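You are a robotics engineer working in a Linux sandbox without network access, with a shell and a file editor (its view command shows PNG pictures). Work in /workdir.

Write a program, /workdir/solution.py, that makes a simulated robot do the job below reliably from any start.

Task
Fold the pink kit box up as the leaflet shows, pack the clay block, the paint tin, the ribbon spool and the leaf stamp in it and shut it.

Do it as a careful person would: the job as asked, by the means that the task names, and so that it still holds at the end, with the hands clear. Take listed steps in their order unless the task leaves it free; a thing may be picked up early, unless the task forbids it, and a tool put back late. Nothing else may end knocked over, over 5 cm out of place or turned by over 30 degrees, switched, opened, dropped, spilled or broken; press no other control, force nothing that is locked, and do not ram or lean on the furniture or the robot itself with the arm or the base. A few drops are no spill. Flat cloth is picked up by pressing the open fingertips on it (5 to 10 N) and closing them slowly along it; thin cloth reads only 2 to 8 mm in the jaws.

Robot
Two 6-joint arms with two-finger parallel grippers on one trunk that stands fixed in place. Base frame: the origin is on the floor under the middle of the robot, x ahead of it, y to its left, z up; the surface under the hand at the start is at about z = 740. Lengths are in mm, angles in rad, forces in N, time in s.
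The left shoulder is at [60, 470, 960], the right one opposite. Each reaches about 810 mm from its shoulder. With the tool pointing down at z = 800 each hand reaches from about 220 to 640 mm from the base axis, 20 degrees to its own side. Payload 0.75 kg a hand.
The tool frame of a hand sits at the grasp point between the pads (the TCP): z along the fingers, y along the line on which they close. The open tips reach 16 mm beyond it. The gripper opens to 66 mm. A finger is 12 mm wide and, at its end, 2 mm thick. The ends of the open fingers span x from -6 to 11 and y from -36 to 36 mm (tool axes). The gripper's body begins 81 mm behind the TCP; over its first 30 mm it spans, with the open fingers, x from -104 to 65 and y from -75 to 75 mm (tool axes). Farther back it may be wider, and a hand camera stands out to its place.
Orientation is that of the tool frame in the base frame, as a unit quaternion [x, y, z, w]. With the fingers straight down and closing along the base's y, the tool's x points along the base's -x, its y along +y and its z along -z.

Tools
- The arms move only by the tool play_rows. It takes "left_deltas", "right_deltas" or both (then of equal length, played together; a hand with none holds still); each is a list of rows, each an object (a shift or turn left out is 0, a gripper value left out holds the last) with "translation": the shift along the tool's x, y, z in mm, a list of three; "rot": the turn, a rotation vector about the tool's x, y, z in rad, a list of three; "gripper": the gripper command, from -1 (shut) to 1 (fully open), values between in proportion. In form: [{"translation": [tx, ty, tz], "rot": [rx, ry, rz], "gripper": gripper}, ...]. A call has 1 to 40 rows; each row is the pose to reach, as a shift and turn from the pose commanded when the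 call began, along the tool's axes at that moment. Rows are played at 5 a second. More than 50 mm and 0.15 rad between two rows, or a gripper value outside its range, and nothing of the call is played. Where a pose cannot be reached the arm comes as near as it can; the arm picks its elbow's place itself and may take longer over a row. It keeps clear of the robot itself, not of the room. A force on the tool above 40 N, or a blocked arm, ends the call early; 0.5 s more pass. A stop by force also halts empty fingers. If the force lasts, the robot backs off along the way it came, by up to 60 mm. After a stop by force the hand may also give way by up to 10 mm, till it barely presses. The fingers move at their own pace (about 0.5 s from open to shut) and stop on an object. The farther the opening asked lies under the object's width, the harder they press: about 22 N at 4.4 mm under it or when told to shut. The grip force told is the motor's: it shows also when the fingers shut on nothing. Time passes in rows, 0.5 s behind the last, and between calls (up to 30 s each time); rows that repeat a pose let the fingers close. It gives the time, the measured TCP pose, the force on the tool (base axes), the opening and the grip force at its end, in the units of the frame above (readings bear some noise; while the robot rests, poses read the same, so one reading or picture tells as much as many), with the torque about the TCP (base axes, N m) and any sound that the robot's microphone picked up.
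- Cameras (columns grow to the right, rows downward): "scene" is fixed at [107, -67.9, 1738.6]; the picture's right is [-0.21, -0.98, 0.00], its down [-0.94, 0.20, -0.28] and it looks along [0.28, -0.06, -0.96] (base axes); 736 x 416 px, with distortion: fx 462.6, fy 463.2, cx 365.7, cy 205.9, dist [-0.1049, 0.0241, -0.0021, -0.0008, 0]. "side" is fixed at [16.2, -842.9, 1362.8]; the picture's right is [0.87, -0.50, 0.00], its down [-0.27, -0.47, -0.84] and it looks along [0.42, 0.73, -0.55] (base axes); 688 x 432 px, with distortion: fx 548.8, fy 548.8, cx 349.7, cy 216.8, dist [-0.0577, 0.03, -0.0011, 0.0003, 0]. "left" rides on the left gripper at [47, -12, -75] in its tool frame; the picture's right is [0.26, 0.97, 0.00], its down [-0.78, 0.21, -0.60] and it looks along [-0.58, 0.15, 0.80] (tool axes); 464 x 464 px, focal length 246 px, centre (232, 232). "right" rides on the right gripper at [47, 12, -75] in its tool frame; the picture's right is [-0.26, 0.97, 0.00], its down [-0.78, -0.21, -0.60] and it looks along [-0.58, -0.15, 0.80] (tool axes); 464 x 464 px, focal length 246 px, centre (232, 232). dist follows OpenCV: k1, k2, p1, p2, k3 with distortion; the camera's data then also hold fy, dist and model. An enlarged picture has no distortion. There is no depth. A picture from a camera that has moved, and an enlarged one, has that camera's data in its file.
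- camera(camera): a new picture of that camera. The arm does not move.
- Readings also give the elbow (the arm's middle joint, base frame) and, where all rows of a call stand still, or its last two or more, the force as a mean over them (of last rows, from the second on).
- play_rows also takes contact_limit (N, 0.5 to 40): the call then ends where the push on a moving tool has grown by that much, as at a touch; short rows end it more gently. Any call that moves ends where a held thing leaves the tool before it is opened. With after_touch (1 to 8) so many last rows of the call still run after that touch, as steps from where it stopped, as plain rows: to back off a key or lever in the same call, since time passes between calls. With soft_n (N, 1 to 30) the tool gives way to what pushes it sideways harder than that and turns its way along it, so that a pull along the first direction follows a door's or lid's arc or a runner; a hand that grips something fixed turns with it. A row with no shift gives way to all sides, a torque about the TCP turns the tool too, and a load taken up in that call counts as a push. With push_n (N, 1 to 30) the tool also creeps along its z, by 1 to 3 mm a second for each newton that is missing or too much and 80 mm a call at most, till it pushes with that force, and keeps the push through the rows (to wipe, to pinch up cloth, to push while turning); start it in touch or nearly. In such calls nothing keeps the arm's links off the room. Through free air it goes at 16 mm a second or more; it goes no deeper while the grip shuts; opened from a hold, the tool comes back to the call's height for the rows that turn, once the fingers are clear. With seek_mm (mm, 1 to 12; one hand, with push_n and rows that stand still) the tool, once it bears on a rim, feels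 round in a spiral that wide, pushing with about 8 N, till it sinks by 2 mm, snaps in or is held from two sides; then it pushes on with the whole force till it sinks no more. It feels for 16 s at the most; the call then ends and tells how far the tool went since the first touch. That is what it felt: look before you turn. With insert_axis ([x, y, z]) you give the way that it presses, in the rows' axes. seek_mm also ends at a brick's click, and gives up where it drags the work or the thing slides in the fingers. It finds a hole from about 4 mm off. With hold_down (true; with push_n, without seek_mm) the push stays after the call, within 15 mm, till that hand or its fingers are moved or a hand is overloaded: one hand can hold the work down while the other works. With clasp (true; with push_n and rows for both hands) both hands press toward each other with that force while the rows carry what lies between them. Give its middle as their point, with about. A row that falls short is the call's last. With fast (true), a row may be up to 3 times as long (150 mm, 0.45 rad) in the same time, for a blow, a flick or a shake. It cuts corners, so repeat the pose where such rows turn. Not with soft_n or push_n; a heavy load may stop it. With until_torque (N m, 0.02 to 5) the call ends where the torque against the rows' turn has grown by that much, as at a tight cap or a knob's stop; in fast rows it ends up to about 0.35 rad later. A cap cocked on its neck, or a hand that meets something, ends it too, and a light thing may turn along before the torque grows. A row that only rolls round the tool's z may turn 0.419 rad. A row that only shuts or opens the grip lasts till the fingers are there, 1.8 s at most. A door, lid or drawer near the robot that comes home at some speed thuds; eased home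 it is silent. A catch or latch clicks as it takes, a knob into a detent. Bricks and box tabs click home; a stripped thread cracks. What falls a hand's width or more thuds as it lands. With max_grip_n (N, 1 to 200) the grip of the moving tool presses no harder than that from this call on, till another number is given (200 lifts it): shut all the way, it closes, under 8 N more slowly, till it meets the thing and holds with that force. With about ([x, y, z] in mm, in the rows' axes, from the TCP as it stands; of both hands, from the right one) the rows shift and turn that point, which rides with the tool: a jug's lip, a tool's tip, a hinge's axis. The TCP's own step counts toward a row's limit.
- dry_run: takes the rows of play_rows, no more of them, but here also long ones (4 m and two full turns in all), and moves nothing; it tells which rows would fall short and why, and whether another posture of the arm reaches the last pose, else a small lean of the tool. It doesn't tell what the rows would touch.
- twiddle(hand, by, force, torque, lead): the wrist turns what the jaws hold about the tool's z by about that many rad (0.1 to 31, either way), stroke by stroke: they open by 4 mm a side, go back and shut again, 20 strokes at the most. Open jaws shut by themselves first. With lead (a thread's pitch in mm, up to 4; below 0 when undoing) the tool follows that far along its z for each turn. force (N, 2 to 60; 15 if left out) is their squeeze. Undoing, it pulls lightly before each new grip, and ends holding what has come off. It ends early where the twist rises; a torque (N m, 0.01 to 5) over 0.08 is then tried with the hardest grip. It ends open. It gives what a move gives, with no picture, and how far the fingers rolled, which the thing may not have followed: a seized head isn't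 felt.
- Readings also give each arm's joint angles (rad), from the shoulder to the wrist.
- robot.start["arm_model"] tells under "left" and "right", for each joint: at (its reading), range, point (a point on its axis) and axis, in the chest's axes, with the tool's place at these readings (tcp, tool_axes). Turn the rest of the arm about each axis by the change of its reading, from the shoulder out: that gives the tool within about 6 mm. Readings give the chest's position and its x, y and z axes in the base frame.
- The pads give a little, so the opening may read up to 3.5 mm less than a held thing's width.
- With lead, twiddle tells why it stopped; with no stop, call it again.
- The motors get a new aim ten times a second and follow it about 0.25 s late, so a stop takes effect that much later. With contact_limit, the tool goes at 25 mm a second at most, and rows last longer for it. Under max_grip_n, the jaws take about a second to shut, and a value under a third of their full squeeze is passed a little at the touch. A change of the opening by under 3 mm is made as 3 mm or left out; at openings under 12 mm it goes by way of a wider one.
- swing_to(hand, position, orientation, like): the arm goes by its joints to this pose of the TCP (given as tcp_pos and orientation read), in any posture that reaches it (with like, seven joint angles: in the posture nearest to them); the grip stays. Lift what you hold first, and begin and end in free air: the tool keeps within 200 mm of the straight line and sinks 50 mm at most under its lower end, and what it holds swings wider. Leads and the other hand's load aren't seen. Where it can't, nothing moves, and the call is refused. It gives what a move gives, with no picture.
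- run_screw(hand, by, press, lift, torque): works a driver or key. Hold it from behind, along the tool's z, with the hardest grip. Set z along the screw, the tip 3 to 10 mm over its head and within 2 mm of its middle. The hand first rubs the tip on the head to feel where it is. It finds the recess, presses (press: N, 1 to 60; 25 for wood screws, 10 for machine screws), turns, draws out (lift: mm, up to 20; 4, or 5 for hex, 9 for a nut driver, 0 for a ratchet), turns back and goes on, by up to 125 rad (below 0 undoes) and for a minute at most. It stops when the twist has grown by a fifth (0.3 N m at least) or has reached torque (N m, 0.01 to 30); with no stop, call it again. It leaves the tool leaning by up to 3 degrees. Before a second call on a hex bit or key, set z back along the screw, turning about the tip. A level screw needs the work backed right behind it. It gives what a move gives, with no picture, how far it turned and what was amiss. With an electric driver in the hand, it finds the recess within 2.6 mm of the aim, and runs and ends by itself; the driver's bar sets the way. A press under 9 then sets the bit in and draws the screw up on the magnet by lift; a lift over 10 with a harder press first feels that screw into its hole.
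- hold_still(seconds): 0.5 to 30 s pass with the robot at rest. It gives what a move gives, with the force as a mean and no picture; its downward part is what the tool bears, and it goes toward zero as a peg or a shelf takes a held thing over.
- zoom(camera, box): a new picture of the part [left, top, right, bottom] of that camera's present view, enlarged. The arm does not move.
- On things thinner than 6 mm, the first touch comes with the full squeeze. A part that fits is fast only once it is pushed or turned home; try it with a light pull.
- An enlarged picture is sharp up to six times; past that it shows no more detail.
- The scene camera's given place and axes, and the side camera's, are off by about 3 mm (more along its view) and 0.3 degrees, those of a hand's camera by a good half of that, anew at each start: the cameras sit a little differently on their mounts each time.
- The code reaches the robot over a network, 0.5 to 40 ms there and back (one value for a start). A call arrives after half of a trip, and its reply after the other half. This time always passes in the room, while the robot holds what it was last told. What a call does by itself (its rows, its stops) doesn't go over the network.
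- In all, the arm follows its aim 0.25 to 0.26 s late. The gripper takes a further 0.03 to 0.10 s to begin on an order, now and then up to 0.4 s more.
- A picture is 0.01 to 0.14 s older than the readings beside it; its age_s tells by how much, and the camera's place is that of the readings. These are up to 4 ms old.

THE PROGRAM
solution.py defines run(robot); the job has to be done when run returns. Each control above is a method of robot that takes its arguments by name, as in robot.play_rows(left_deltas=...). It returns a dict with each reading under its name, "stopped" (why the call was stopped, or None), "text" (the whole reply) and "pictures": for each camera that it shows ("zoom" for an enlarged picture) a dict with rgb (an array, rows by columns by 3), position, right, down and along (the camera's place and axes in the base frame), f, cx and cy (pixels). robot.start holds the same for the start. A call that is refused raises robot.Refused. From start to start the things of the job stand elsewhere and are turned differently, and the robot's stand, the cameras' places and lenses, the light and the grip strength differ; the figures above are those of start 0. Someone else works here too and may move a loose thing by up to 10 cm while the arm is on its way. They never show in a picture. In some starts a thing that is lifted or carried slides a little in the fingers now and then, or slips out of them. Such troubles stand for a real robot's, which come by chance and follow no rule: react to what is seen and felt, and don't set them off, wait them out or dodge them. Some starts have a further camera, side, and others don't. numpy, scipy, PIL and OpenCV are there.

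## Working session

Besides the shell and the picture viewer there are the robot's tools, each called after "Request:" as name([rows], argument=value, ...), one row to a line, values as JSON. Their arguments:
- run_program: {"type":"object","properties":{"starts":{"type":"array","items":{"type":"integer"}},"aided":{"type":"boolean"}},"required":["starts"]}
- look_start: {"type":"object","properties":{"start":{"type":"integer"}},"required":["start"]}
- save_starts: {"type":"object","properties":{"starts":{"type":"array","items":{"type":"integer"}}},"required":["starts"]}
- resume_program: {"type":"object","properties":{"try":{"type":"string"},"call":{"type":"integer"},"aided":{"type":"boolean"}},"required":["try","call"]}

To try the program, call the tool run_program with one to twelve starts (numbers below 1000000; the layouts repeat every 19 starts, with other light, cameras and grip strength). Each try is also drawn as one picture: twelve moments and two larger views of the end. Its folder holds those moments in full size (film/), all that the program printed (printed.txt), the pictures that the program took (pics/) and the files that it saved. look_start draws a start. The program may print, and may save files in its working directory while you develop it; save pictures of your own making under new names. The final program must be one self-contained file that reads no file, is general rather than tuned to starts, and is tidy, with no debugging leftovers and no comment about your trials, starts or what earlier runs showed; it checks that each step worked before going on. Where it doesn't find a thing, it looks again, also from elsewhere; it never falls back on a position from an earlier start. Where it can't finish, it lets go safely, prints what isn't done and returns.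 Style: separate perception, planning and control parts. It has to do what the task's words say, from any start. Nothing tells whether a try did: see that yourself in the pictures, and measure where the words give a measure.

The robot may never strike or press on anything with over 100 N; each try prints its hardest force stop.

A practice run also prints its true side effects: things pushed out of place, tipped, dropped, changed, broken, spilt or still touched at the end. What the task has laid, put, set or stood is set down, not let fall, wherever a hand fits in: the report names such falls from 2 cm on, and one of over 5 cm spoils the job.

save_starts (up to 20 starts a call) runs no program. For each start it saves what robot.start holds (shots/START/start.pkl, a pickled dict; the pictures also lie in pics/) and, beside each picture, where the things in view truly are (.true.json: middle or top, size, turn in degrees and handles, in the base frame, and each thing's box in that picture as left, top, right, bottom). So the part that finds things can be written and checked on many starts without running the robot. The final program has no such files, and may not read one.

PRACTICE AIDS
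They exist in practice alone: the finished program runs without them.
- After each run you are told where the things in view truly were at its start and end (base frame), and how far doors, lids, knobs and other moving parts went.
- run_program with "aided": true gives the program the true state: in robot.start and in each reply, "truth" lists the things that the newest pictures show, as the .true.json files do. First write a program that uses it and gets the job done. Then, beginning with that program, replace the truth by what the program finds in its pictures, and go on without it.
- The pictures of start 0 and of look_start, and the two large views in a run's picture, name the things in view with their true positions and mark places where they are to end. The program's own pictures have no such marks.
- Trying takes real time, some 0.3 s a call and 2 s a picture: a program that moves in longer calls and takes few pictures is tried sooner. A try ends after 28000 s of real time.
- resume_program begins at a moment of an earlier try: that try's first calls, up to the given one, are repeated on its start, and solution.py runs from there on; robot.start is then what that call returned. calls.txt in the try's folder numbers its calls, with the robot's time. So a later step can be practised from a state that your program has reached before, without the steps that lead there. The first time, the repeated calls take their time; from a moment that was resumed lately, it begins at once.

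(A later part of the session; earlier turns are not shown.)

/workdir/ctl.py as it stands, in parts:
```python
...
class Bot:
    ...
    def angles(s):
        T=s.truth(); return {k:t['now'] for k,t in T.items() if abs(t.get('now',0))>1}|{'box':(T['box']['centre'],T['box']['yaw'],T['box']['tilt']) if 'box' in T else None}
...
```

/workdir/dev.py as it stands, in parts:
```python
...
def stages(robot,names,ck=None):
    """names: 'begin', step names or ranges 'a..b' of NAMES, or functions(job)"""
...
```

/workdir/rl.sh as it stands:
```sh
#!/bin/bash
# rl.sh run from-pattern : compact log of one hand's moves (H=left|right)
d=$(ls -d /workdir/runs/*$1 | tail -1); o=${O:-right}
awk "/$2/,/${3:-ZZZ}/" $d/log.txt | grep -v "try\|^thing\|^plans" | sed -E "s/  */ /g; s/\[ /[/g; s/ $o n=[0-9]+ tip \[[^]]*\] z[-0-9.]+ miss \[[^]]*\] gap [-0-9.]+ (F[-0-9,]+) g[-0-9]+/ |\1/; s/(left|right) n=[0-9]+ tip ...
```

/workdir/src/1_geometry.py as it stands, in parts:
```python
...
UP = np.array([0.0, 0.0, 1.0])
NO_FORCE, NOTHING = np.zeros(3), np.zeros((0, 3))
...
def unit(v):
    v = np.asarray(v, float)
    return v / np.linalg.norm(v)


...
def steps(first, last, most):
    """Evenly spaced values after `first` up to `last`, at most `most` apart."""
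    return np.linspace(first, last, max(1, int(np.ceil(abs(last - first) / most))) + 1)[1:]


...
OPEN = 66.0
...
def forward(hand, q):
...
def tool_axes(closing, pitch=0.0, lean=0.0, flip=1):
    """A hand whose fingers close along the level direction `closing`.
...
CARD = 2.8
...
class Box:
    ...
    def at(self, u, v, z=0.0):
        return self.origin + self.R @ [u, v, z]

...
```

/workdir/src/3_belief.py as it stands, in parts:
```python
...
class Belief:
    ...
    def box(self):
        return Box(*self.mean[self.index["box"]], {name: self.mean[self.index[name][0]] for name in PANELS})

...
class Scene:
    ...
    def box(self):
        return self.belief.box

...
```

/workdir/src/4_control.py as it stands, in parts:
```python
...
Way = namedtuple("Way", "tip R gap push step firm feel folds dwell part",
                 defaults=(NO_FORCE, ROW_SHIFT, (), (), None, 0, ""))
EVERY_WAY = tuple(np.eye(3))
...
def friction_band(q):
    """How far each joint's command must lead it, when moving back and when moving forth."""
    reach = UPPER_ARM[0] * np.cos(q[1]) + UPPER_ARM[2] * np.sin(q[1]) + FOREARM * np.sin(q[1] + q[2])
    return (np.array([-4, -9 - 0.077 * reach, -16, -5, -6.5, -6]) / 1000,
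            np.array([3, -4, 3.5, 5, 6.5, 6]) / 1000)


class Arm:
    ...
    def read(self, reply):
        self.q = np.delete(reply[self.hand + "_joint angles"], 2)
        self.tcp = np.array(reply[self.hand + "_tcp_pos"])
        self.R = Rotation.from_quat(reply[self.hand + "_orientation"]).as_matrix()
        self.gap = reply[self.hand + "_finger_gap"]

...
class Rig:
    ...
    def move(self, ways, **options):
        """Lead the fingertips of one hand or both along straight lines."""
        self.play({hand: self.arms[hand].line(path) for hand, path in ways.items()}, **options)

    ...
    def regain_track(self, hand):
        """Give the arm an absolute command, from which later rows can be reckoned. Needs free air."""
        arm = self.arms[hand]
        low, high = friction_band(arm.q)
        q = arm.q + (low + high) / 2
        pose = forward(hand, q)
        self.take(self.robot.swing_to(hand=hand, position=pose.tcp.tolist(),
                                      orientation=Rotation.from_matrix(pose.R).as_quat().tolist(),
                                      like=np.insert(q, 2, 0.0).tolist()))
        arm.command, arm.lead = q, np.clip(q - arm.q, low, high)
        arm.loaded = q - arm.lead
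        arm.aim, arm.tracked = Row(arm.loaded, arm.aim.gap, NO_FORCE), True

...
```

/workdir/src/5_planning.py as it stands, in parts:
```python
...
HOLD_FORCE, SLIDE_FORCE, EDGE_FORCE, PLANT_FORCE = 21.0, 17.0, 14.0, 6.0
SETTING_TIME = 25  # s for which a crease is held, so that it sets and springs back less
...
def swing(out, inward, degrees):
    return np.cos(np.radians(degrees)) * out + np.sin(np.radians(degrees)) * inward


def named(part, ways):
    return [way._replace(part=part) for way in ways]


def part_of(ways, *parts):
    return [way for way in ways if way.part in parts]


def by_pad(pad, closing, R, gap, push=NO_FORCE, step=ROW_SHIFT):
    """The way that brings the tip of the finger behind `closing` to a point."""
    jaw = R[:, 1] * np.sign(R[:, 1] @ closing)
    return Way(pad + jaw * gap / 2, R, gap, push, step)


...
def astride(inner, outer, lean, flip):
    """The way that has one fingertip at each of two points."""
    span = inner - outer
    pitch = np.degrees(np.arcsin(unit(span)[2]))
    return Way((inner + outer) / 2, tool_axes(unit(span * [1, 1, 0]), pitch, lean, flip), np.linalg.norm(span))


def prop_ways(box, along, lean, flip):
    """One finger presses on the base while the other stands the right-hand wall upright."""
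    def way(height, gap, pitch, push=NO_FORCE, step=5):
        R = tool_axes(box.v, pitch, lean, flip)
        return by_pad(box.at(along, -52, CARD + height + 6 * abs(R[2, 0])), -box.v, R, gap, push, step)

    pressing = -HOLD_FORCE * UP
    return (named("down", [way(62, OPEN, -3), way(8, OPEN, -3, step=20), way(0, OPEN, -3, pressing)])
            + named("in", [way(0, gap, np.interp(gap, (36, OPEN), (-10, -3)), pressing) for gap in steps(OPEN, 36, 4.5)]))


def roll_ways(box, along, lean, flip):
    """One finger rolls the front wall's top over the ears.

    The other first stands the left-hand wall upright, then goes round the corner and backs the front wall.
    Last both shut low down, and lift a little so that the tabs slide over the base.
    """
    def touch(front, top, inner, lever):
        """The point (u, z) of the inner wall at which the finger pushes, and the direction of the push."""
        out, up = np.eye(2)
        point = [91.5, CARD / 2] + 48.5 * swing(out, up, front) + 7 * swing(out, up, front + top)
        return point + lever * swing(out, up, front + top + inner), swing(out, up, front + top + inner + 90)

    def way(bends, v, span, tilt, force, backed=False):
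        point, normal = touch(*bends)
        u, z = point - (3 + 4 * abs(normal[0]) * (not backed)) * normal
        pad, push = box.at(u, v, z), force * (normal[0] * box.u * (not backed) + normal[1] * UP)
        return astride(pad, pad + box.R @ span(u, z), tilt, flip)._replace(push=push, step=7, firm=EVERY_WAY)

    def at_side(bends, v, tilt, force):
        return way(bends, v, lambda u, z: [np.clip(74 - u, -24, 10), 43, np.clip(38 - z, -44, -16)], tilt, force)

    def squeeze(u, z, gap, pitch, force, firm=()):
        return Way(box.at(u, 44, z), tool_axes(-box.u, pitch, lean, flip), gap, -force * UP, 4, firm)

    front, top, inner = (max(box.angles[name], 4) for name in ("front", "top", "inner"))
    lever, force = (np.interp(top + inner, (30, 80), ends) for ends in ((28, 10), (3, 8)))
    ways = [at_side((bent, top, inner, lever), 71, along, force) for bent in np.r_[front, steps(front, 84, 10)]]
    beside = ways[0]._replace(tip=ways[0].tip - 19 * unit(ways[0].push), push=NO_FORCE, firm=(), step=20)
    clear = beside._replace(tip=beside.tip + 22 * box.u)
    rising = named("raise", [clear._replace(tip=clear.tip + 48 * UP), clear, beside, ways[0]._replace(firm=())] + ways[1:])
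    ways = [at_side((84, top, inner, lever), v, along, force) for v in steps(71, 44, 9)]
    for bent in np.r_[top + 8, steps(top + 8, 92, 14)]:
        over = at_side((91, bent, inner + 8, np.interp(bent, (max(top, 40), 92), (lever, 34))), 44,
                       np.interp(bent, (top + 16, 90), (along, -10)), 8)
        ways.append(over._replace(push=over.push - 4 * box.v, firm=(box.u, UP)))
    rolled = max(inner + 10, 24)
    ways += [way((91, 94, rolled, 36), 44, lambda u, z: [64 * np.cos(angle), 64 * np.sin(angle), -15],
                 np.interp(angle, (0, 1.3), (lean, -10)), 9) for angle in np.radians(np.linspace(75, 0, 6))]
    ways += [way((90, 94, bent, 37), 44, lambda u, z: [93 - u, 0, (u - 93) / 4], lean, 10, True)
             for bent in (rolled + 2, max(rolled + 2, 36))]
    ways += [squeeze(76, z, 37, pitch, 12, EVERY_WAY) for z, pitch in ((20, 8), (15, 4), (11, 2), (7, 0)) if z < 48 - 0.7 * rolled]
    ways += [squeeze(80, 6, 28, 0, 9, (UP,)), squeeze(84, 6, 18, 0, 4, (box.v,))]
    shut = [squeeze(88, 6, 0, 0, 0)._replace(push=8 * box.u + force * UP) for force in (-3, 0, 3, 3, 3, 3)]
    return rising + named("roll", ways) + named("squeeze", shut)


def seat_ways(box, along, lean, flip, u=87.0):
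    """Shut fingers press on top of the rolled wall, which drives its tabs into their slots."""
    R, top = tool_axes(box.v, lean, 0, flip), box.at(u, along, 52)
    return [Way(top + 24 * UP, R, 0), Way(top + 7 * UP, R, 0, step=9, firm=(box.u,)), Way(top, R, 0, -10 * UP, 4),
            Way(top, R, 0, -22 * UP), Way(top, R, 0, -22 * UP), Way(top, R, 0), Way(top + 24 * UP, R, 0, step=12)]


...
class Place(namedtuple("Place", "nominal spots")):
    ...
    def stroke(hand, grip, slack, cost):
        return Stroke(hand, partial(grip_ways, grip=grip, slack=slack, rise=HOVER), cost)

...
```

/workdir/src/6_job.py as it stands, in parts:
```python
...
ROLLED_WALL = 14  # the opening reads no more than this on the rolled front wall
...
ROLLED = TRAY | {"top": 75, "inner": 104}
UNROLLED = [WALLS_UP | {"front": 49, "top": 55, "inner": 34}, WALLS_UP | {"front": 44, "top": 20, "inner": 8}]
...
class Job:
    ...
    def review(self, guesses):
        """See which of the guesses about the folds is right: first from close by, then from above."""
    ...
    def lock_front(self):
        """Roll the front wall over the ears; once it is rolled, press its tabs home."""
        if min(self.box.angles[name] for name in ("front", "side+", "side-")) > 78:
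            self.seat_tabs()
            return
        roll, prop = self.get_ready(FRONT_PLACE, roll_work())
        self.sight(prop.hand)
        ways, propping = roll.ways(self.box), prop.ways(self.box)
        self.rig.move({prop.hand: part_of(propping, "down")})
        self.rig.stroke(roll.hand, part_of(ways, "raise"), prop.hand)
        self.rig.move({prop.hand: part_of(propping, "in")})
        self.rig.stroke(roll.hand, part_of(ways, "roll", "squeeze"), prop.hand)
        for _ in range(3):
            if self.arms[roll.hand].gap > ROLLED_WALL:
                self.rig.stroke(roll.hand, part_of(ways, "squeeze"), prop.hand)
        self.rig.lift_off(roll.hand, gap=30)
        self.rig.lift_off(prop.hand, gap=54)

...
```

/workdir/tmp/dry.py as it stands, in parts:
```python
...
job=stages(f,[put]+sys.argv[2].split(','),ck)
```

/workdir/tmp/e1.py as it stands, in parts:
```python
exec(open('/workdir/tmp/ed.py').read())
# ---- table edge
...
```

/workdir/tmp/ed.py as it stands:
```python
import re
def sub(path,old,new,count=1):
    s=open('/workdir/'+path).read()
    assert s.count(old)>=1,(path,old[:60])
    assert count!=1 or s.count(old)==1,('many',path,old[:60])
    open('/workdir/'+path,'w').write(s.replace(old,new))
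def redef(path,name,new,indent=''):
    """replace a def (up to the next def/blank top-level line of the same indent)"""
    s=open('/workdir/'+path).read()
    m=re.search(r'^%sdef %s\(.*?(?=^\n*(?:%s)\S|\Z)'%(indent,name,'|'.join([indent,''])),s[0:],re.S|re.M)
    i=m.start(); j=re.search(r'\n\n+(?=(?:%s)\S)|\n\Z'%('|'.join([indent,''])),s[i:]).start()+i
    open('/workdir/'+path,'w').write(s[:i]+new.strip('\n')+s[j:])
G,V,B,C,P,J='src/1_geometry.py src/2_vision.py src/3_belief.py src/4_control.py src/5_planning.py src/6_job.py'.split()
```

```bash
cd /workdir; grep -n "def lose_track" -A9 old/src_063/4_control.py old/src_051/4_control.py | cut -c1-170; W=150 ./rl.sh 065_start6 'STAGE roll' 'chose' | sed 's/E-=[89][0-9] //' | sed -n '14,60p'; grep -h "T STOP" -A3 runs/06[245]_start*/log.txt | grep -A3 "left the tool" | grep -c "n=" 
```

```text
old/src_063/4_control.py:40:    def lose_track(self):
old/src_063/4_control.py-41-        """A stop has set the command to about where the arm reads."""
old/src_063/4_control.py-42-        self.loaded, self.lead = self.q, np.zeros(6)
old/src_063/4_control.py-43-        self.aim = Row(self.q, self.aim.gap, NO_FORCE)
old/src_063/4_control.py-44-        self.tracked = False
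old/src_063/4_control.py-45-
old/src_063/4_control.py-46-    def corrected(self, q, tcp, R):
old/src_063/4_control.py-47-        error = self.belief.hand_error(self.hand, q)
old/src_063/4_control.py-48-        R = spin(error[3:]) @ R
old/src_063/4_control.py-49-        return tcp + error[:3] + R @ TIP, R
--
old/src_051/4_control.py:40:    def lose_track(self):
old/src_051/4_control.py-41-        """A stop has set the command to about where the arm reads."""
old/src_051/4_control.py-42-        self.loaded, self.lead = self.q, np.zeros(6)
old/src_051/4_control.py-43-        self.aim = Row(self.q, self.aim.gap, NO_FORCE)
old/src_051/4_control.py-44-        self.tracked = False
old/src_051/4_control.py-45-
old/src_051/4_control.py-46-    def corrected(self, q, tcp, R):
old/src_051/4_control.py-47-        error = self.belief.hand_error(self.hand, q)
old/src_051/4_control.py-48-        R = spin(error[3:]) @ R
old/src_051/4_control.py-49-        return tcp + error[:3] + R @ TIP, R
#163 [315 205. ] z64 miss [-0 -1 1] gap 65 F2,7,3 g0 |F-14,-5,23 side-=92 side+=69 E+=88 front=87 top=4 inner=3
#164 [316 211] z62 miss [-2 -1 0] gap 65 F1,7,4 g0 |F-14,-5,24 side-=92 side+=75 E+=88 front=86 top=3 inner=3
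#165 [317 221] z62 miss [-2 -1 0] gap 65 F0,8,3 g0 |F-13,-5,23 side-=92 side+=88 E+=89 front=86 top=3 inner=2
#166 [305 222] z62 miss [-1 -2. 0] gap 62 F4,11,7 g1 |F-17,-7,24 side-=92 side+=92 E+=90 front=90 top=14 inner=11
#167 [301 221] z60 miss [-2. -1 0] gap 62 F2,10,8 g2 |F-15,-7,24 side-=92 side+=92 E+=90 front=90 top=24 inner=12
#168 [298 220] z55 miss [-2 -1 -1] gap 58 F2,12,6 g1 |F-13,-5,25 side-=92 side+=92 E+=90 front=90 top=39 inner=13
#169 [295 220] z49 miss [-0 1. -5] gap 55 F2,5,0 g0 |F-10,-5,26 side-=92 side+=91 E+=90 front=90 top=56 inner=12
#170 [296 220] z50 miss [0 2 -7] gap 55 F4,-4,-2 g0 |F-10,-6,27 side-=92 side+=92 E+=90 front=90 top=56 inner=10
#171 [296. 220] z51 miss [1 3 -8] gap 55 F5,-5,-3 g1 |F-12,-6,23 side-=92 side+=92 E+=90 front=90 top=56 inner=9
#172 [291 221] z51 miss [4 4 -6] gap 50 F4,4,0 g0 |F-7,-4,21 side-=92 side+=92 E+=90 front=90 top=64 inner=9
#173 [289 222] z50 miss [7 6 -2] gap 47 F5,13,8 g1 |F-8,-5,22 side-=92 side+=92 E+=90 front=90 top=67 inner=19
#174 [288 223] z49 miss [9 7 0. ] gap 48 F9,16,14 g5 |F-8,-6,22 side-=92 side+=92 E+=90 front=90 top=68 inner=19
#175 [287 223] z48 miss [10 8 1] gap 48 F10,18,16 g6 |F-8,-6,23 side-=92 side+=92 E+=90 front=90 top=69 inner=20
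#176 [282 223] z37 miss [9 7 1] gap 48 F5,7,14 g4 |F-6,-4,26 side-=92 side+=92 E+=90 front=90 top=70 inner=38
#177 [281 213] z25 miss [5 4 -2] gap 65 F-1,7,5 g0 |F-3,-4,23 side-=92 side+=92 E+=90 front=90 top=71 inner=53
#178 [282 206] z21 miss [-0 7 -8] gap 65 F-4,-8,-1 g1 |F-3,-3,23 side-=92 side+=92 E+=90 front=90 top=71 inner=57
#179 [285 212] z27 miss [1 6 -7] gap 65 F-2,3,1 g0 |F-3,-3,23 side-=92 side+=88 E+=90 front=89 top=72 inner=53
#180 [293 215] z28 miss [1 6 -6] gap 65 F-2,10,4 g1 |F-2,-2,23 side-=92 side+=88 E+=90 front=89 top=72 inner=50
#181 [301 220] z28 miss [1 7 -7] gap 65 F-1,11,3 g0 |F-3,-3,22 side-=92 side+=88 E+=90 front=89 top=73 inner=50
#182 [307 227] z27 miss [2 8 -8. ] gap 65 F-1,11,4 g0 |F-2,-3,22 side-=92 side+=88 E+=90 front=89 top=73 inner=50
#183 [310 235] z27 miss [3 9 -8] gap 65 F-0,12,3 g0 |F-3,-3,22 side-=92 side+=88 E+=90 front=89 top=73 inner=49
#184 [312 244] z28 miss [4 10 -8] gap 65 F-1,11,4 g1 |F-3,-3,23 side-=92 side+=88 E+=90 front=89 top=73 inner=48
T STOP  row 2 (left hand): the held thing left the tool
#185 [302. 245.] z27 miss [-0 -0 0] gap 42 F1,-4,-0 g4 |F-5,-1,6 side-=92 side+=88 E+=90 front=89 top=74 inner=51
#186 [300 244] z28 miss [5 8 -8] gap 42 F3,-7,-4 g3 |F-6,-5,13 side-=92 side+=88 E+=91 front=90 top=74 inner=50
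T STOP  row 1 (left hand): the held thing left the tool
#187 [301 244] z26 miss [-0. 0 -0] gap 38 F1,-0,0 g4 |F-1,-0,5 side-=92 side+=88 E+=91 front=90 top=78 inner=50
#188 [302 245] z25 miss [5 8 -5] gap 38 F4,-8,4 g2 |F-9,-5,14 side-=92 side+=88 E+=91 front=90 top=79 inner=50
#189 [302 245] z23 miss [4. 6 -3] gap 36 F4,13,-0 g4 |F-7,-5,14 side-=92 side+=89 E+=91 front=90 top=84 inner=51
#190 [303 245. ] z20 miss [3 5 -4] gap 35 F2,-3,4 g2 |F-8,-4,14 side-=92 side+=89 E+=91 front=90 top=87 inner=52
#191 [302 246] z20 miss [3 3 0] gap 36 F4,15,4 g2 |F-8,-5,14 side-=92 side+=89 E+=91 front=90 top=88 inner=51
#192 [303 244] z15 miss [2 3. -1] gap 35 F-1,-2,4 g1 |F-6,-5,13 side-=92 side+=89 E+=90 front=90 top=92 inner=52
#193 [303 246. ] z13 miss [2 1 1] gap 35 F2,13,5 g1 |F-7,-4,14 side-=92 side+=90 E+=90 front=90 top=93 inner=52
#194 [303 246] z11 miss [2 -0 4] gap 35 F0,3,5 g2 |F-7,-4,15 side-=92 side+=90 E+=90 front=90 top=95 inner=52
#195 [303 242] z5 miss [-0 0 1] gap 35 F-2,-6,3 g3 |F-6,-3,13 side-=92 side+=90 E+=90 front=90 top=96 inner=52
T STOP  row 2 (left hand): the held thing left the tool
#196 [309 244] z8 miss [-0 0 0] gap 26 F-0,2,-0 g6 |F-2,-1,4 side-=92 side+=90 E+=90 front=89 top=96 inner=63
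#197 [309 244] z6 miss [0 0 1] gap 26 F1,-2,2 g7 |F-1,-3,11 side-=92 side+=90 E+=90 front=89 top=96 inner=63
#198 [314. 245] z8 miss [1 -0 3] gap 20 F1,7,-7 g12 |F-1,-2,17 side-=92 side+=89 E+=90 front=89 top=81 inner=86
#199 [321 246] z11 miss [7 2 5] gap 8 F-3,2,-10 g16 |F6,-2,15 side-=92 side+=88 E+=90 front=90 top=70 inner=110
#200 [318 251] z86 miss [0 -5 12] gap 29 F0,1,-4 g0 side-=92 side+=82 E+=82 front=52 top=53 inner=57
#201 |F-2,-0,-4 side-=83 side+=82 E+=81 front=51 top=53 inner=57
chose True 4 {'side+': 82, 'side-': 82, 'front ear+': 74, 'front ear-': 71, 'front': 49, 'top': 58, 'inner': 53}
120
```

```bash
cd /workdir; for f in runs/06[245]_start*/log.txt; do awk -v f=${f:5:11} '/T STOP/{n++; k=($0~/force/)?"F":"S"; kinds=kinds k; next} /^#/ && kinds!="" && $0~/z(6|7|8|9|1[0-9])[0-9]\./{ for(i=1;i<=NF;i++) if($i=="miss") {print f,kinds,$2,$(i+1),$(i+2),$(i+3),$(i+4); break}; kinds=""}' $f; done | sed -E 's/\[ +/[/; s/ gap//' | awk '{print}' | head -50 | column -c 200
```

```text
bash: column: command not found
```

```bash
cd /workdir; cat > tmp/t_stop.py <<'EOF'
import re,glob,collections,numpy as np
R=collections.defaultdict(list)
for f in sorted(glob.glob('/workdir/runs/06[245]_start*/log.txt')):
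    pend={}; kind=None
    for l in open(f):
        if l.startswith('T STOP'): kind=('F' if 'force' in l else 'S')+('l' if '(left' in l else 'r'); continue
        if not l.startswith('#'): continue
        for m in re.finditer(r'(left|right) n=(\d+) tip \[[^]]*\] z([-0-9.]+) miss \[([^]]*)\]',l):
            h=m[1]
            if kind: pend[h]=kind
            elif h in pend and float(m[3])>60: R[(f[14:17],pend.pop(h),h)].append(np.array(m[4].split(),float))
        kind=None
for k,v in sorted(R.items()): print(k,len(v),np.round(np.median(v,0),1),np.round(np.array(v)[:12,2]).astype(int))
EOF
python3 tmp/t_stop.py; grep -n "" runs/065_start0/log.txt | grep "cpu"
```

```text
('062', 'Fl', 'left') 6 [ 3.8 -2.8 15.1] [14 17 15 15 16 11]
('062', 'Fl', 'right') 6 [2.2 4.4 9.5] [10  9 11 11  9  9]
('062', 'Fr', 'left') 3 [ 2.  -3.9 10.5] [12 10  7]
('062', 'Fr', 'right') 3 [3.  1.8 8.3] [ 8  7 11]
('062', 'Sl', 'left') 7 [ 4.  -2.5 14.3] [14 14 12 16 15 13 13]
('062', 'Sl', 'right') 6 [3.6 2.2 9.3] [ 9  9  9 10 10  9]
('064', 'Fl', 'left') 8 [ 2.8 -2.4 10.6] [11  6 11 10  8 10 15 14]
('064', 'Fl', 'right') 8 [2.1 3.5 8.3] [ 8  8  9  8  7  9 10  8]
('064', 'Fr', 'left') 1 [ 3.6 -1.   9.6] [10]
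('064', 'Fr', 'right') 1 [3.2 1.7 7.6] [8]
('064', 'Sl', 'left') 2 [ 3.4 -3.7 13.4] [13 14]
('064', 'Sl', 'right') 1 [ 2.4  2.9 11.6] [12]
('065', 'Fl', 'left') 48 [ 3.6 -2.  11.6] [12 11 10 12 10 13 12 13 12 12 10 12]
('065', 'Fl', 'right') 48 [3.  3.2 9.9] [10 10  9 10 10 10 10 10 12 10  8 12]
('065', 'Sl', 'left') 8 [ 1.5 -4.6 13.6] [14 15 15 13 12 12  8 15]
('065', 'Sl', 'right') 8 [3.6 2.4 9.4] [ 9 10  7  8  8 10 12 10]
42:begin cpu6 #25 t=44 box [105.2 325.7] 35.2 err [-2.3 -0.9  0.2] 
129:side- cpu13 #73 t=184 box [179.2 334.1] 43.8 err [-2.1 -1.5 -0.2] side-=74/76
164:side+ cpu7 #89 t=244 box [179.7 335.4] 44.6 err [-4.8 -0.1 -0.4] side+=81/78 side-=71/75
189:fear- cpu3 #101 t=290 box [179.7 337.1] 44.3 err [-3.6 -1.3  0.3] side+=78/78 side-=66/67 frontE-=68/66
214:fear+ cpu5 #113 t=325 box [180.6 337. ] 44.2 err [-3.  -0.6  0.2] side+=74/74 frontE+=68/65
264:front cpu13 #137 t=389 box [225.9 290.6] 45.8 err [-2.8 -0.7 -0.2] front=45/44 side+=69/69
```

```bash
cd /workdir; cat > tmp/e2.py <<'EOF'
exec(open('/workdir/tmp/ed.py').read())
sub(C,'''        """A stop has set the command to about where the arm reads."""
        self.command = self.loaded = self.q
''','''        """A stop has set the command to one that keeps the arm where it reads."""
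        self.command, self.loaded = self.q + np.mean(friction_band(self.q), 0), self.q
''')
sub(C,'''        low, high = friction_band(arm.q)
        q = arm.q + (low + high) / 2
        pose = forward(hand, q)
''','''        low, high = friction_band(arm.q)
        q = arm.q + (low + high) / 2
        pose = forward(hand, q)
''')
redef(P,'prop_ways','''def prop_ways(box, along, lean, flip):
    """One finger presses on the base while the other stands the right-hand wall upright, and lets it go again."""
    def way(height, gap, push=NO_FORCE, step=5):
        R = tool_axes(box.v, np.interp(gap, (36, OPEN), (-10, -3)), lean, flip)
        return by_pad(box.at(along, -52, CARD + height + 6 * abs(R[2, 0])), -box.v, R, gap, push, step)

    pressing = -HOLD_FORCE * UP
    return (named("down", [way(62, OPEN), way(8, OPEN, step=20), way(0, OPEN, pressing)])
            + named("in", [way(0, gap, pressing) for gap in steps(OPEN, 36, 4.5)])
            + named("out", [way(0, gap, pressing) for gap in steps(36, 52, 4.5)]))''')
s=open('/workdir/'+P).read()
i=s.index('def roll_ways('); j=s.index('def seat_ways(')
s=s[:i]+'''def roll_ways(box, along, lean, flip):
    """One finger raises the front wall and rolls its top over the ears.

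    The other stands the left-hand wall upright till its ear is caught, then goes round the corner and backs
    the front wall. Last both shut low down, and lift a little so that the tabs slide over the base.
    """
    def touch(front, top, inner, lever):
        """The point (u, z) of the inner wall at which the finger pushes, and the direction of the push."""
        out, up = np.eye(2)
        point = [91.5, CARD / 2] + 48.5 * swing(out, up, front) + 7 * swing(out, up, front + top)
        return point + lever * swing(out, up, front + top + inner), swing(out, up, front + top + inner + 90)

    def way(bends, v, span, tilt, force, backed=False):
        point, normal = touch(*bends)
        u, z = point - (3 + 4 * abs(normal[0]) * (not backed)) * normal
        pad, push = box.at(u, v, z), force * (normal[0] * box.u * (not backed) + normal[1] * UP)
        return astride(pad, pad + box.R @ span(u, z), tilt, flip)._replace(push=push, step=7, firm=EVERY_WAY)

    def at_side(bends, v, tilt, force, width=43):
        return way(bends, v, lambda u, z: [np.clip(74 - u, -24, 10), width, np.clip(38 - z, -44, -16)], tilt, force)

    def over(bent, width, side_force):
        bends = (91, bent, inner + 8, np.interp(bent, (max(top, 40), 92), (lever, 34)))
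        rolling = at_side(bends, 44, np.interp(bent, (top + 16, 90), (along, -10)), 8, width)
        return rolling._replace(push=rolling.push - side_force * box.v, firm=(box.u, UP))

    def squeeze(u, z, gap, pitch, push, firm=()):
        return Way(box.at(u, 44, z), tool_axes(-box.u, pitch, lean, flip), gap, box.R @ push, 4, firm)

    front, top, inner = (max(box.angles[name], 4) for name in ("front", "top", "inner"))
    lever, force = (np.interp(top + inner, (30, 80), ends) for ends in ((28, 10), (3, 8)))
    first, *rising = [at_side((bent, top, inner, lever), 71, along, force) for bent in np.r_[front, steps(front, 84, 10)]]
    beside = first._replace(tip=first.tip - 19 * unit(first.push), push=NO_FORCE, firm=(), step=20)
    clear = beside._replace(tip=beside.tip + 22 * box.u)
    rising = [clear._replace(tip=clear.tip + 48 * UP), clear, beside, first._replace(firm=())] + rising
    catching = [at_side((84, top, inner, lever), v, along, force) for v in steps(71, 44, 9)]
    catching += [over(bent, 43, 4) for bent in np.r_[top + 8, steps(top + 8, 68, 14)]]
    rolled = max(inner + 10, 24)
    rolling = [over(bent, 54, 0) for bent in (68, 80, 92)]
    rolling += [way((91, 94, rolled, 36), 44, lambda u, z: [64 * np.cos(angle), 64 * np.sin(angle), -15],
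                    np.interp(angle, (0, 1.3), (lean, -10)), 9) for angle in np.radians(np.linspace(75, 0, 6))]
    rolling += [way((90, 94, bent, 37), 44, lambda u, z: [93 - u, 0, (u - 93) / 4], lean, 10, True)
                for bent in (rolled + 2, max(rolled + 2, 36))]
    rolling[-1] = rolling[-1]._replace(dwell=SETTING_TIME)
    rolling += [squeeze(76, z, 37, pitch, (0, 0, -12), EVERY_WAY)
                for z, pitch in ((20, 8), (15, 4), (11, 2), (7, 0)) if z < 48 - 0.7 * rolled]
    rolling += [squeeze(80, 6, 28, 0, (0, 0, -9), (UP,)), squeeze(84, 6, 18, 0, (0, 0, -4), (box.v,))]
    return (named("raise", rising) + named("catch", catching) + named("roll", rolling)
            + named("squeeze", [squeeze(88, 6, 0, 0, (8, 0, lift)) for lift in (-3, 0, 3, 3, 3, 3)])
            + named("release", [squeeze(88, 6, gap, 0, (0, 0, -down)) for gap, down in ((0, 22), (0, 22), (0, 12), (24, 6))]))


'''+s[j:]
open('/workdir/'+P,'w').write(s)
sub(J,'''        self.rig.move({prop.hand: part_of(propping, "down")})
        self.rig.stroke(roll.hand, part_of(ways, "raise"), prop.hand)
        self.rig.move({prop.hand: part_of(propping, "in")})
        self.rig.stroke(roll.hand, part_of(ways, "roll", "squeeze"), prop.hand)
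''','''        for prop_part, roll_part in (("down", "raise"), ("in", "catch"), ("out", "roll")):
            self.rig.move({prop.hand: part_of(propping, prop_part)})
            self.rig.stroke(roll.hand, part_of(ways, roll_part), prop.hand)
''')
sub(J,'''            if self.arms[roll.hand].gap > ROLLED_WALL:
                self.rig.stroke(roll.hand, part_of(ways, "squeeze"), prop.hand)
''','''            if self.arms[roll.hand].gap > ROLLED_WALL:
                self.rig.stroke(roll.hand, part_of(ways, "squeeze"), prop.hand)
        self.rig.stroke(roll.hand, part_of(ways, "release"), prop.hand)
''')
EOF
python3 tmp/e2.py; cat > solution.py <<'EOF'
exec(open('/workdir/dev.py').read())
def once(job): job.lock_front(); job.review([ROLLED]+UNROLLED)
def run(robot):
    stages(robot,[sync,once],'/workdir/runs/065_start0/ck_front.pkl')
EOF
python3 tmp/dry.py runs/065_start0/ck_front.pkl roll 2>&1 | tail -3
```

```text
put cpu0 #137 t=0 box [225.9 290.6] 45.8 err [85.2 59.3 -4.2] 
roll cpu1 #235 t=101 box [225.9 290.6] 45.8 err [85.2 59.3 -4.2] front=90/-0 top=86/-0 inner=93/0 side+=89/0 side-=89/0 frontE+=90/-0 frontE-=90/-0
```

Request:
resume_program(try="065_start0", call=137, aided=true)

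```text
start 0: the program ran to its end; ended at 492 s after 65 calls; force stops 0; side effects: none; picture: runs/066_start0/film.png
truly, at the start (base frame, mm): pink kit box middle [307.0, -155.0, 741.0], turned 125.0 degrees; clay block middle [428.0, 95.0, 749.0], turned -58.0 degrees; pink kit box inside top [306.0, -156.0, 743.0], turned 125.0 degrees; paint tin middle [523.0, 59.0, 749.0], turned -125.0 degrees; ribbon spool middle [555.0, -169.0, 749.0], turned -138.0 degrees; leaf stamp middle [591.0, -82.0, 749.0], turned -108.0 degrees; pink kit box right front ear middle [339.0, 3.0, 741.0], turned to -0.0 degrees (shut 90.0, open 0.0); pink kit box wall top middle [424.0, -72.0, 741.0], turned to -0.0 degrees (shut 90.0, open 0.0); pink kit box inner wall middle [446.0, -56.0, 741.0], turned to 0.0 degrees (shut 90.0, open 0.0); pink kit box front wall middle [402.0, -88.0, 741.0], turned to -0.0 degrees (shut 90.0, open 0.0); pink kit box right side middle [243.0, -65.0, 741.0], turned to 0.0 degrees (shut 90.0, open 0.0); pink kit box left side middle [371.0, -245.0, 741.0], turned to 0.0 degrees (shut 90.0, open 0.0); pink kit box left back ear middle [277.0, -312.0, 741.0], turned to 0.0 degrees (shut 90.0, open 0.0); leaflet middle [588.0, -376.0, 873.0], turned -126.0 degrees; pink kit box left front ear middle [467.0, -177.0, 741.0], turned to -0.0 degrees (shut 90.0, open 0.0); pink kit box back wall middle [213.0, -222.0, 741.0], turned to -0.0 degrees (shut 90.0, open 0.0)
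truly, at the end (base frame, mm): pink kit box middle [368.0, -44.0, 741.0], turned 136.0 degrees; clay block middle [532.0, 247.0, 749.0], turned -178.0 degrees; pink kit box inside top [367.0, -46.0, 743.0], turned 136.0 degrees; paint tin middle [602.0, 177.0, 749.0], turned -64.0 degrees; ribbon spool middle [555.0, -169.0, 749.0], turned -138.0 degrees; leaf stamp middle [591.0, -82.0, 749.0], turned -108.0 degrees; pink kit box left lid wing middle [283.0, -280.0, 742.0], turned to 0.0 degrees (shut 90.0, open 0.0); pink kit box right front ear middle [388.0, 59.0, 766.0], turned to 89.6 degrees (shut 90.0, open 0.0); pink kit box lid flap middle [139.0, -285.0, 742.0], turned to 0.0 degrees (shut 90.0, open 0.0); pink kit box lid middle [212.0, -208.0, 742.0], turned to -0.0 degrees (shut 90.0, open 0.0); pink kit box left back ear middle [352.0, -188.0, 765.0], turned to -1.1 degrees (shut 90.0, open 0.0); pink kit box wall top middle [430.0, 20.0, 790.0], turned to 79.1 degrees (shut 90.0, open 0.0); pink kit box right side middle [305.0, 16.0, 766.0], turned to 88.6 degrees (shut 90.0, open 0.0); pink kit box front wall middle [432.0, 22.0, 766.0], turned to 89.5 degrees (shut 90.0, open 0.0); pink kit box inner wall middle [427.0, 17.0, 767.0], turned to 99.9 degrees (shut 90.0, open 0.0); pink kit box back wall middle [288.0, -128.0, 742.0], turned to 0.0 degrees (shut 90.0, open 0.0)
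truly, parts that move: pink kit box right front ear turns from 90 (shut) to 0 (open) degrees: -0 at the start, -0.1 to 97.9 on the way, 89.6 at the end; pink kit box wall top turns from 90 (shut) to 0 (open) degrees: -0 at the start, -0 to 98.1 on the way, 79.1 at the end; pink kit box inner wall turns from 90 (shut) to 0 (open) degrees: 0 at the start, 0 to 107.8 on the way, 99.9 at the end; pink kit box front wall turns from 90 (shut) to 0 (open) degrees: -0 at the start, -0.1 to 93.1 on the way, 89.5 at the end; pink kit box right side turns from 90 (shut) to 0 (open) degrees: 0 at the start, 0 to 130.9 on the way, 88.6 at the end; pink kit box left side turns from 90 (shut) to 0 (open) degrees: 0 at the start, 0 to 134.9 on the way, 88.6 at the end; pink kit box left back ear turns from 90 (shut) to 0 (open) degrees: 0 at the start, -1.4 to 0.1 on the way, -1.1 at the end; pink kit box left front ear turns from 90 (shut) to 0 (open) degrees: -0 at the start, -1.4 to 97.2 on the way, 89.6 at the end
sync cpu1 #140 t=390 box [225.9 290.6] 45.8 err [-2.7 -0.8 -0.2] 
once cpu3 #202 t=492 box [232.5 293.6] 45.5 err [ 4.   0.8 -0.5] front=96/90 top=81/79 inner=109/100 side+=86/89 side-=89/89 frontE+=90/90 frontE-=90/90
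```

```bash
cd /workdir; W=150 ./rl.sh 066_start0 'pair' | sed 's/E-=[89][0-9] //; s/E+=[89][0-9] //' | sed -n '12,80p'
```

```text
#151 |F-12,-1,23 side-=92 side+=68 front=85 top=4 inner=3
#152 [314 206] z64 miss [-0 -1 1] gap 65 F2,5,4 g0 |F-14,-2,22 side-=92 side+=68 front=85 top=4 inner=3
#153 [314 214] z63 miss [-1 -1 1] gap 65 F2,5,3 g0 |F-12,-2,21 side-=92 side+=77 front=86 top=3 inner=3
#154 [315 222] z61 miss [-2 -1 0] gap 65 F0,7,4 g0 |F-12,-2,22 side-=92 side+=88 front=86 top=3 inner=3
#155 [303 224. ] z62 miss [-2 -2 0. ] gap 62 F4,9,5 g2 |F-11,-3,22 side-=92 side+=92 front=90 top=13 inner=10
#156 [299 223] z60 miss [-2 -2 0] gap 62 F1,9,6 g2 |F-11,-3,23 side-=92 side+=92 front=90 top=21 inner=13
#157 [296 223. ] z55 miss [-3 -2. -1] gap 58 F1,7,7 g2 |F-9,-4,24 side-=92 side+=92 front=90 top=36 inner=13
#158 [294 222] z50 miss [-1 0 -4] gap 54 F3,4,-0 g0 |F-11,-5,21 side-=92 side+=92 front=90 top=50 inner=12
#159 [295. 223] z50 miss [0 2 -6] gap 54 F2,-4,-1 g1 |F-11,-3,22 side-=92 side+=92 front=90 top=50 inner=12
#160 [295. 222] z50 miss [1 3 -8] gap 54 F4,-6,-2 g1 |F-11,-4,22 side-=92 side+=92 front=90 top=50 inner=11
#161 [289 223] z49 miss [3 5. -6] gap 50 F5,4,-0 g1 |F-7,-2,23 side-=92 side+=92 front=90 top=62 inner=11
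#162 [289 224. ] z49 miss [5 5 -6] gap 50 F5,3,-1 g2 |F-9,-4,24 side-=92 side+=92 front=90 top=62 inner=11
#163 [288 224] z49 miss [6. 6 -6] gap 50 F6,6,1 g2 |F-9,-3,24 side-=92 side+=92 front=90 top=62 inner=10
#164 |F6,-0,18 side-=92 side+=92 front=90 top=62 inner=10
#165 [283 218] z48 miss [-0 0 -0] gap 60 F-0,4,4 g2 |F6,0,15 side-=88 side+=88 front=90 top=66 inner=10
#166 [282 217] z43 miss [-0 1 -1] gap 58 F1,4,6 g2 |F4,-0,14 side-=89 side+=89 front=90 top=80 inner=11
#167 [282 217] z36 miss [1 3 -1] gap 57 F-0,-3,6 g1 |F8,1,15 side-=89 side+=89 front=90 top=91 inner=11
#168 [287 214] z29 miss [4 4 -0] gap 66 F-1,7,6 g0 |F4,-0,15 side-=90 side+=90 front=90 top=97 inner=17
#169 [286 215] z28 miss [6 6. -1] gap 66 F0,5,7 g0 |F5,0,16 side-=90 side+=90 front=90 top=98 inner=18
#170 [293. 217] z27 miss [6 7 -2] gap 66 F1,7,6 g0 |F5,-0,16 side-=90 side+=90 front=90 top=98 inner=18
#171 [298 221] z26 miss [5 8. -4] gap 66 F0,6,4 g0 |F5,-0,15 side-=90 side+=90 front=90 top=98 inner=17
#172 [302 228] z26 miss [4 8 -5. ] gap 66 F0,9,4 g0 |F4,0,16 side-=90 side+=90 front=90 top=97 inner=16
#173 [306 235] z27 miss [4 9 -5] gap 66 F-2,9,4 g0 |F6,1,15 side-=90 side+=90 front=90 top=97 inner=15
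#174 [308. 245] z27 miss [4 9 -6] gap 66 F1,11,4 g0 |F5,-0,16 side-=90 side+=90 front=90 top=97 inner=15
#175 [297 245] z28 miss [5 10. -5] gap 44 F5,9,5 g2 |F3,1,16 side-=90 side+=90 front=90 top=97 inner=16
#176 [298 248] z25 miss [7. 7 -3] gap 40 F5,9,6 g7 |F3,1,18 side-=90 side+=90 front=90 top=98 inner=22
T STOP  row 2 (left hand): the held thing left the tool
#178 [300. 246] z18 miss [-0 0 0. ] gap 36 F1,7,-1 g3 |F-4,-1,6 side-=90 side+=90 front=90 top=98 inner=38
#179 [299 242] z12 miss [3 9 -11] gap 36 F3,-7,7 g4 |F2,0,18 side-=90 side+=90 front=90 top=98 inner=43
#180 [299 241] z12 miss [0 11 -16] gap 36 F4,6,4 g3 |F2,-2,18 side-=90 side+=90 front=90 top=98 inner=44
#181 [299 242] z11 miss [-0 12 -16] gap 35 F4,13,2 g3 |F2,-2,16 side-=90 side+=90 front=90 top=98 inner=45
#182 [299 243] z11 miss [-1 13 -18] gap 36 F5,16,3 g4 |F1,-2,18 side-=90 side+=90 front=90 top=98 inner=45
#183 [299 246] z11 miss [-1. 12 -18] gap 36 F5,16,5 g4 |F0,-2,18 side-=90 side+=90 front=90 top=98 inner=45
#184 [299 247] z11 miss [-0 11 -15. ] gap 35 F4,5,4 g3 |F0,-1,20 side-=90 side+=90 front=90 top=98 inner=46
#185 [299 248] z9 miss [1 10 -12] gap 35 F4,7,6 g3 |F0,-1,18 side-=90 side+=90 front=90 top=98 inner=47
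T STOP  row 2 (left hand): the held thing left the tool
#186 [304 248] z8 miss [0. 0 -0] gap 26 F1,6,-1 g6 |F-6,-1,6 side-=90 side+=90 front=90 top=98 inner=59
#187 [303 248] z10 miss [1 9 -9] gap 27 F6,13,6 g5 |F4,-1,19 side-=90 side+=90 front=90 top=97 inner=58
#188 [303 249] z8 miss [3 8 -8] gap 27 F5,4,8 g4 |F3,-0,18 side-=90 side+=90 front=90 top=97 inner=58
#189 [305 249] z7 miss [1 6 -7] gap 23 F3,-2,-3 g20 |F1,-1,19 side-=90 side+=90 front=89 top=95 inner=65
#190 [306. 249] z8 miss [3 5 -7] gap 22 F1,-16,-3 g18 |F-1,-0,20 side-=89 side+=89 front=89 top=90 inner=72
#191 [305 248] z8 miss [3 5 -7] gap 20 F1,-15,-2 g12 |F-2,-1,21 side-=89 side+=89 front=89 top=85 inner=79
#192 [314 250] z9 miss [4 -3 3] gap 8 F-8,-7,-6 g19 |F8,-0,18 side-=88 side+=88 front=90 top=72 inner=108
#193 [313 245] z5 miss [0 -0 -0] gap 24 F-1,-0,-1 g0 |F-1,-0,20 side-=89 side+=89 front=90 top=78 inner=100
#194 [312. 244.] z71 miss [-2 0 -2] gap 30 F-1,-0,-4 g0 side-=89 side+=89 front=90 top=79 inner=100
#195 |F-1,-0,-4 side-=89 side+=89 front=90 top=79 inner=100
chose True 3 {'side+': 87, 'side-': 88, 'front ear+': 90, 'front ear-': 90, 'front': 96, 'top': 81, 'inner': 109}
#199 [439 30] z169 miss [2 -0 -0] gap 66 F1,-7,-1 g0 side-=89 side+=89 front=90 top=79 inner=100
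#201 |F5,-2,1 side-=89 side+=89 front=90 top=79 inner=100
chose True 4 {'side+': 86, 'side-': 89, 'front ear+': 90, 'front ear-': 90, 'front': 96, 'top': 81, 'inner': 109}
```

```bash
cd /workdir; grep -n "heard" runs/066_start0/log.txt runs/066_start0/printed.txt; grep -h "heard" -B2 -A2 runs/064_start8/log.txt runs/062_start4/log.txt | cut -c1-250
```

```text
look left 321 1.0 sur 6.1 [3.2 2.5 1.1] [-0.  0.  0.] [-0.1 -0.4 -0.1  4.1 -0.2  0.  -0.   0.1  0.   0. ] 
#230 left n=3 tip [314.6 260.9] z56.2 miss [-0.7  0.6 -2.8] gap 0.0 F-0,-3,3 g26 side-=88 side+=88 frontE-=90 frontE+=90 front=90 top=76 inner=103
   [231] heard: click, click
#231 left n=13 tip [312.8 262.9] z78.4 miss [-0.6 -2.1  2.4] gap 0.0 F2,1,-4 g26 side-=89 side+=89 frontE-=90 frontE+=90 front=90 top=82 inner=97
  try left 310 1.0 sur 0.5 m 0 [-0.5 -0.5 -0.2  5.   0.1  0.   0.   0.   0.   0. ] 
--
look left 204 0.98 sur 1.4 [ 0.1 -0.5  0.5] [-0.1  0.  -0. ] [-0.   1.1  0.2  0.9  0.2  0.   0.2  0.1  3.1  1.1] 
#203 left n=8 tip [321.9 258.4] z4.5 miss [-0.6 -0.2 -0.5] gap 33.6 side-=89 side+=89 frontE-=90 frontE+=90 front=90 top=78 inner=101
   [204] heard: click, click
#204 left n=12 tip [324.  258.3] z77.5 miss [0.8 1.4 0.4] gap 34.4 side-=89 side+=89 frontE-=90 frontE+=90 front=89 top=82 inner=97
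  try left 222 0.94 sur 1.1 misfit 728 [-0.6  1.8  0.5  1.1  7.6  7.3  0.   1.5  0.   0. ] 
```

```bash
cd /workdir; W=150 ./rl.sh 065_start0 '^#19[0-9]' '^#225' | sed -n '1,32p'
```

```text
#190 [438 28] z171 miss [0 -0 1] gap 66 F1,-7,0 g0 side-=76 side+=77 E-=76 E+=77 front=50 top=43 inner=59
#192 |F6,-1,2 side-=76 side+=77 E-=76 E+=77 front=50 top=43 inner=59
chose True 5 {'side+': 76, 'side-': 75, 'front ear+': 70, 'front ear-': 70, 'front': 46, 'top': 61, 'inner': 43}
pair ('left', {'along': -35, 'lean': 0, 'flip': -1}) ('right', {'along': -45, 'lean': -20, 'flip': 1})
#194 |F-7,-1,2 side-=76 side+=77 E-=76 E+=77 front=50 top=43 inner=59
#195 [370 189] z110 miss [3 0 2] gap 52 F-1,6,2 g0 side-=76 side+=77 E-=76 E+=77 front=50 top=43 inner=59
look left 339 0.97 sur 2 [0 0 -0] [0 0. 0. ] [-0 -0 0 2 -4. 2 0 -0 0. 0] 
look right 169 0.97 sur 0 [0 -0 -0. ] [-0. -0. -0.] [-0 0 0. -0 -0 -0 0 0 -0. 0] 
#198 |F0,-1,26 side-=76 side+=77 E-=76 E+=76 front=49 top=43 inner=59
#199 [329 184] z42 miss [0. 4 -4] gap 52 F5,-2,3 g0 |F-7,-1,25 side-=76 side+=77 E-=78 E+=77 front=51 top=44 inner=59
#200 [324 187] z45 miss [-1 2 -4] gap 52 F3,3,0 g0 |F-7,-1,27 side-=75 side+=76 E-=84 E+=83 front=56 top=44 inner=58
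#201 [320 187] z45 miss [0 4 -5] gap 52 F3,-7,-0 g2 |F-3,-1,26 side-=75 side+=76 E-=88 E+=86 front=60 top=44 inner=57
#202 [313 188] z49 miss [0 3 -3] gap 50 F0,6,5 g0 |F-2,-1,29 side-=75 side+=76 E-=93 E+=91 front=65 top=44 inner=56
#203 [311 189] z49 miss [2 4 -1] gap 46 F-0,7,6 g1 |F-3,-1,23 side-=76 side+=77 E-=101 E+=99 front=70 top=44 inner=55
#204 [309. 189] z48 miss [2 3 -1. ] gap 47 F3,-0,12 g1 |F-0,-1,22 side-=76 side+=77 E-=104 E+=102 front=73 top=44 inner=55
#205 |F-12,-2,22 side-=92 side+=78 E-=89 E+=103 front=74 top=44 inner=55
#206 [308 195] z48 miss [-1 1. 1] gap 46 F-1,10,12 g0 |F-11,-2,24 side-=92 side+=78 E-=89 E+=104 front=74 top=44 inner=55
#207 [310. 206] z48 miss [0 1 2] gap 46 F-0,11,12 g0 |F-13,-1,24 side-=92 side+=78 E-=89 E+=103 front=73 top=45 inner=55
#208 [309 214] z42 miss [-0 1 -3] gap 47 F0,8,6 g1 |F-12,-1,26 side-=92 side+=90 E-=89 E+=88 front=66 top=52 inner=68
#209 [309 214] z42 miss [-0 1 -6. ] gap 47 F0,3,-0 g0 |F-12,-2,24 side-=92 side+=90 E-=89 E+=88 front=66 top=52 inner=68
#210 [309 214] z42 miss [-1. 2. -8] gap 47 F-0,-2,-3 g1 |F-10,-2,23 side-=92 side+=90 E-=89 E+=88 front=66 top=52 inner=68
#211 [309 215] z43 miss [4 6 -4] gap 47 F-4,11,5 g2 |F-10,-4,21 side-=92 side+=92 E-=89 E+=89 front=60 top=51 inner=70
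#212 [309 216] z42 miss [7 8 -4] gap 47 F4,6,14 g1 |F-10,-4,21 side-=92 side+=92 E-=89 E+=89 front=61 top=51 inner=70
#213 [309 216] z42 miss [9 10 -4] gap 47 F6,6,16 g2 |F-10,-4,21 side-=92 side+=92 E-=89 E+=89 front=61 top=50 inner=72
#214 [307 219] z41 miss [16. 13 6] gap 50 F7,18,10 g7 |F-9,-4,26 side-=92 side+=92 E-=89 E+=89 front=61 top=49 inner=72
#215 [307 221] z40 miss [20 15 10] gap 50 F12,25,26 g8 |F-10,-5,25 side-=92 side+=92 E-=89 E+=89 front=62 top=47 inner=74
T STOP  row 1 (left hand): the force on the tool passed its limit at 45 N (the readings are from after the stop)
#216 [305. 221] z40 miss [-0 0. 0] gap 53 F-0,5,3 g7 |F-3,-1,3 side-=92 side+=91 E-=89 E+=88 front=62 top=45 inner=77
#217 [306 226] z85 miss [4 -2 11] gap 65 F0,-1,-4 g0 side-=92 side+=78 E-=89 E+=77 front=50 top=44 inner=60
#218 |F-1,0,-4 side-=76 side+=77 E-=76 E+=76 front=49 top=43 inner=59
chose True 4 {'side+': 76, 'side-': 76, 'front ear+': 70, 'front ear-': 69, 'front': 44, 'top': 61, 'inner': 43}
#222 [437 25] z169 miss [-2 0 -0] gap 65 F1,-7,-2 g0 side-=76 side+=77 E-=76 E+=76 front=49 top=43 inner=59
```

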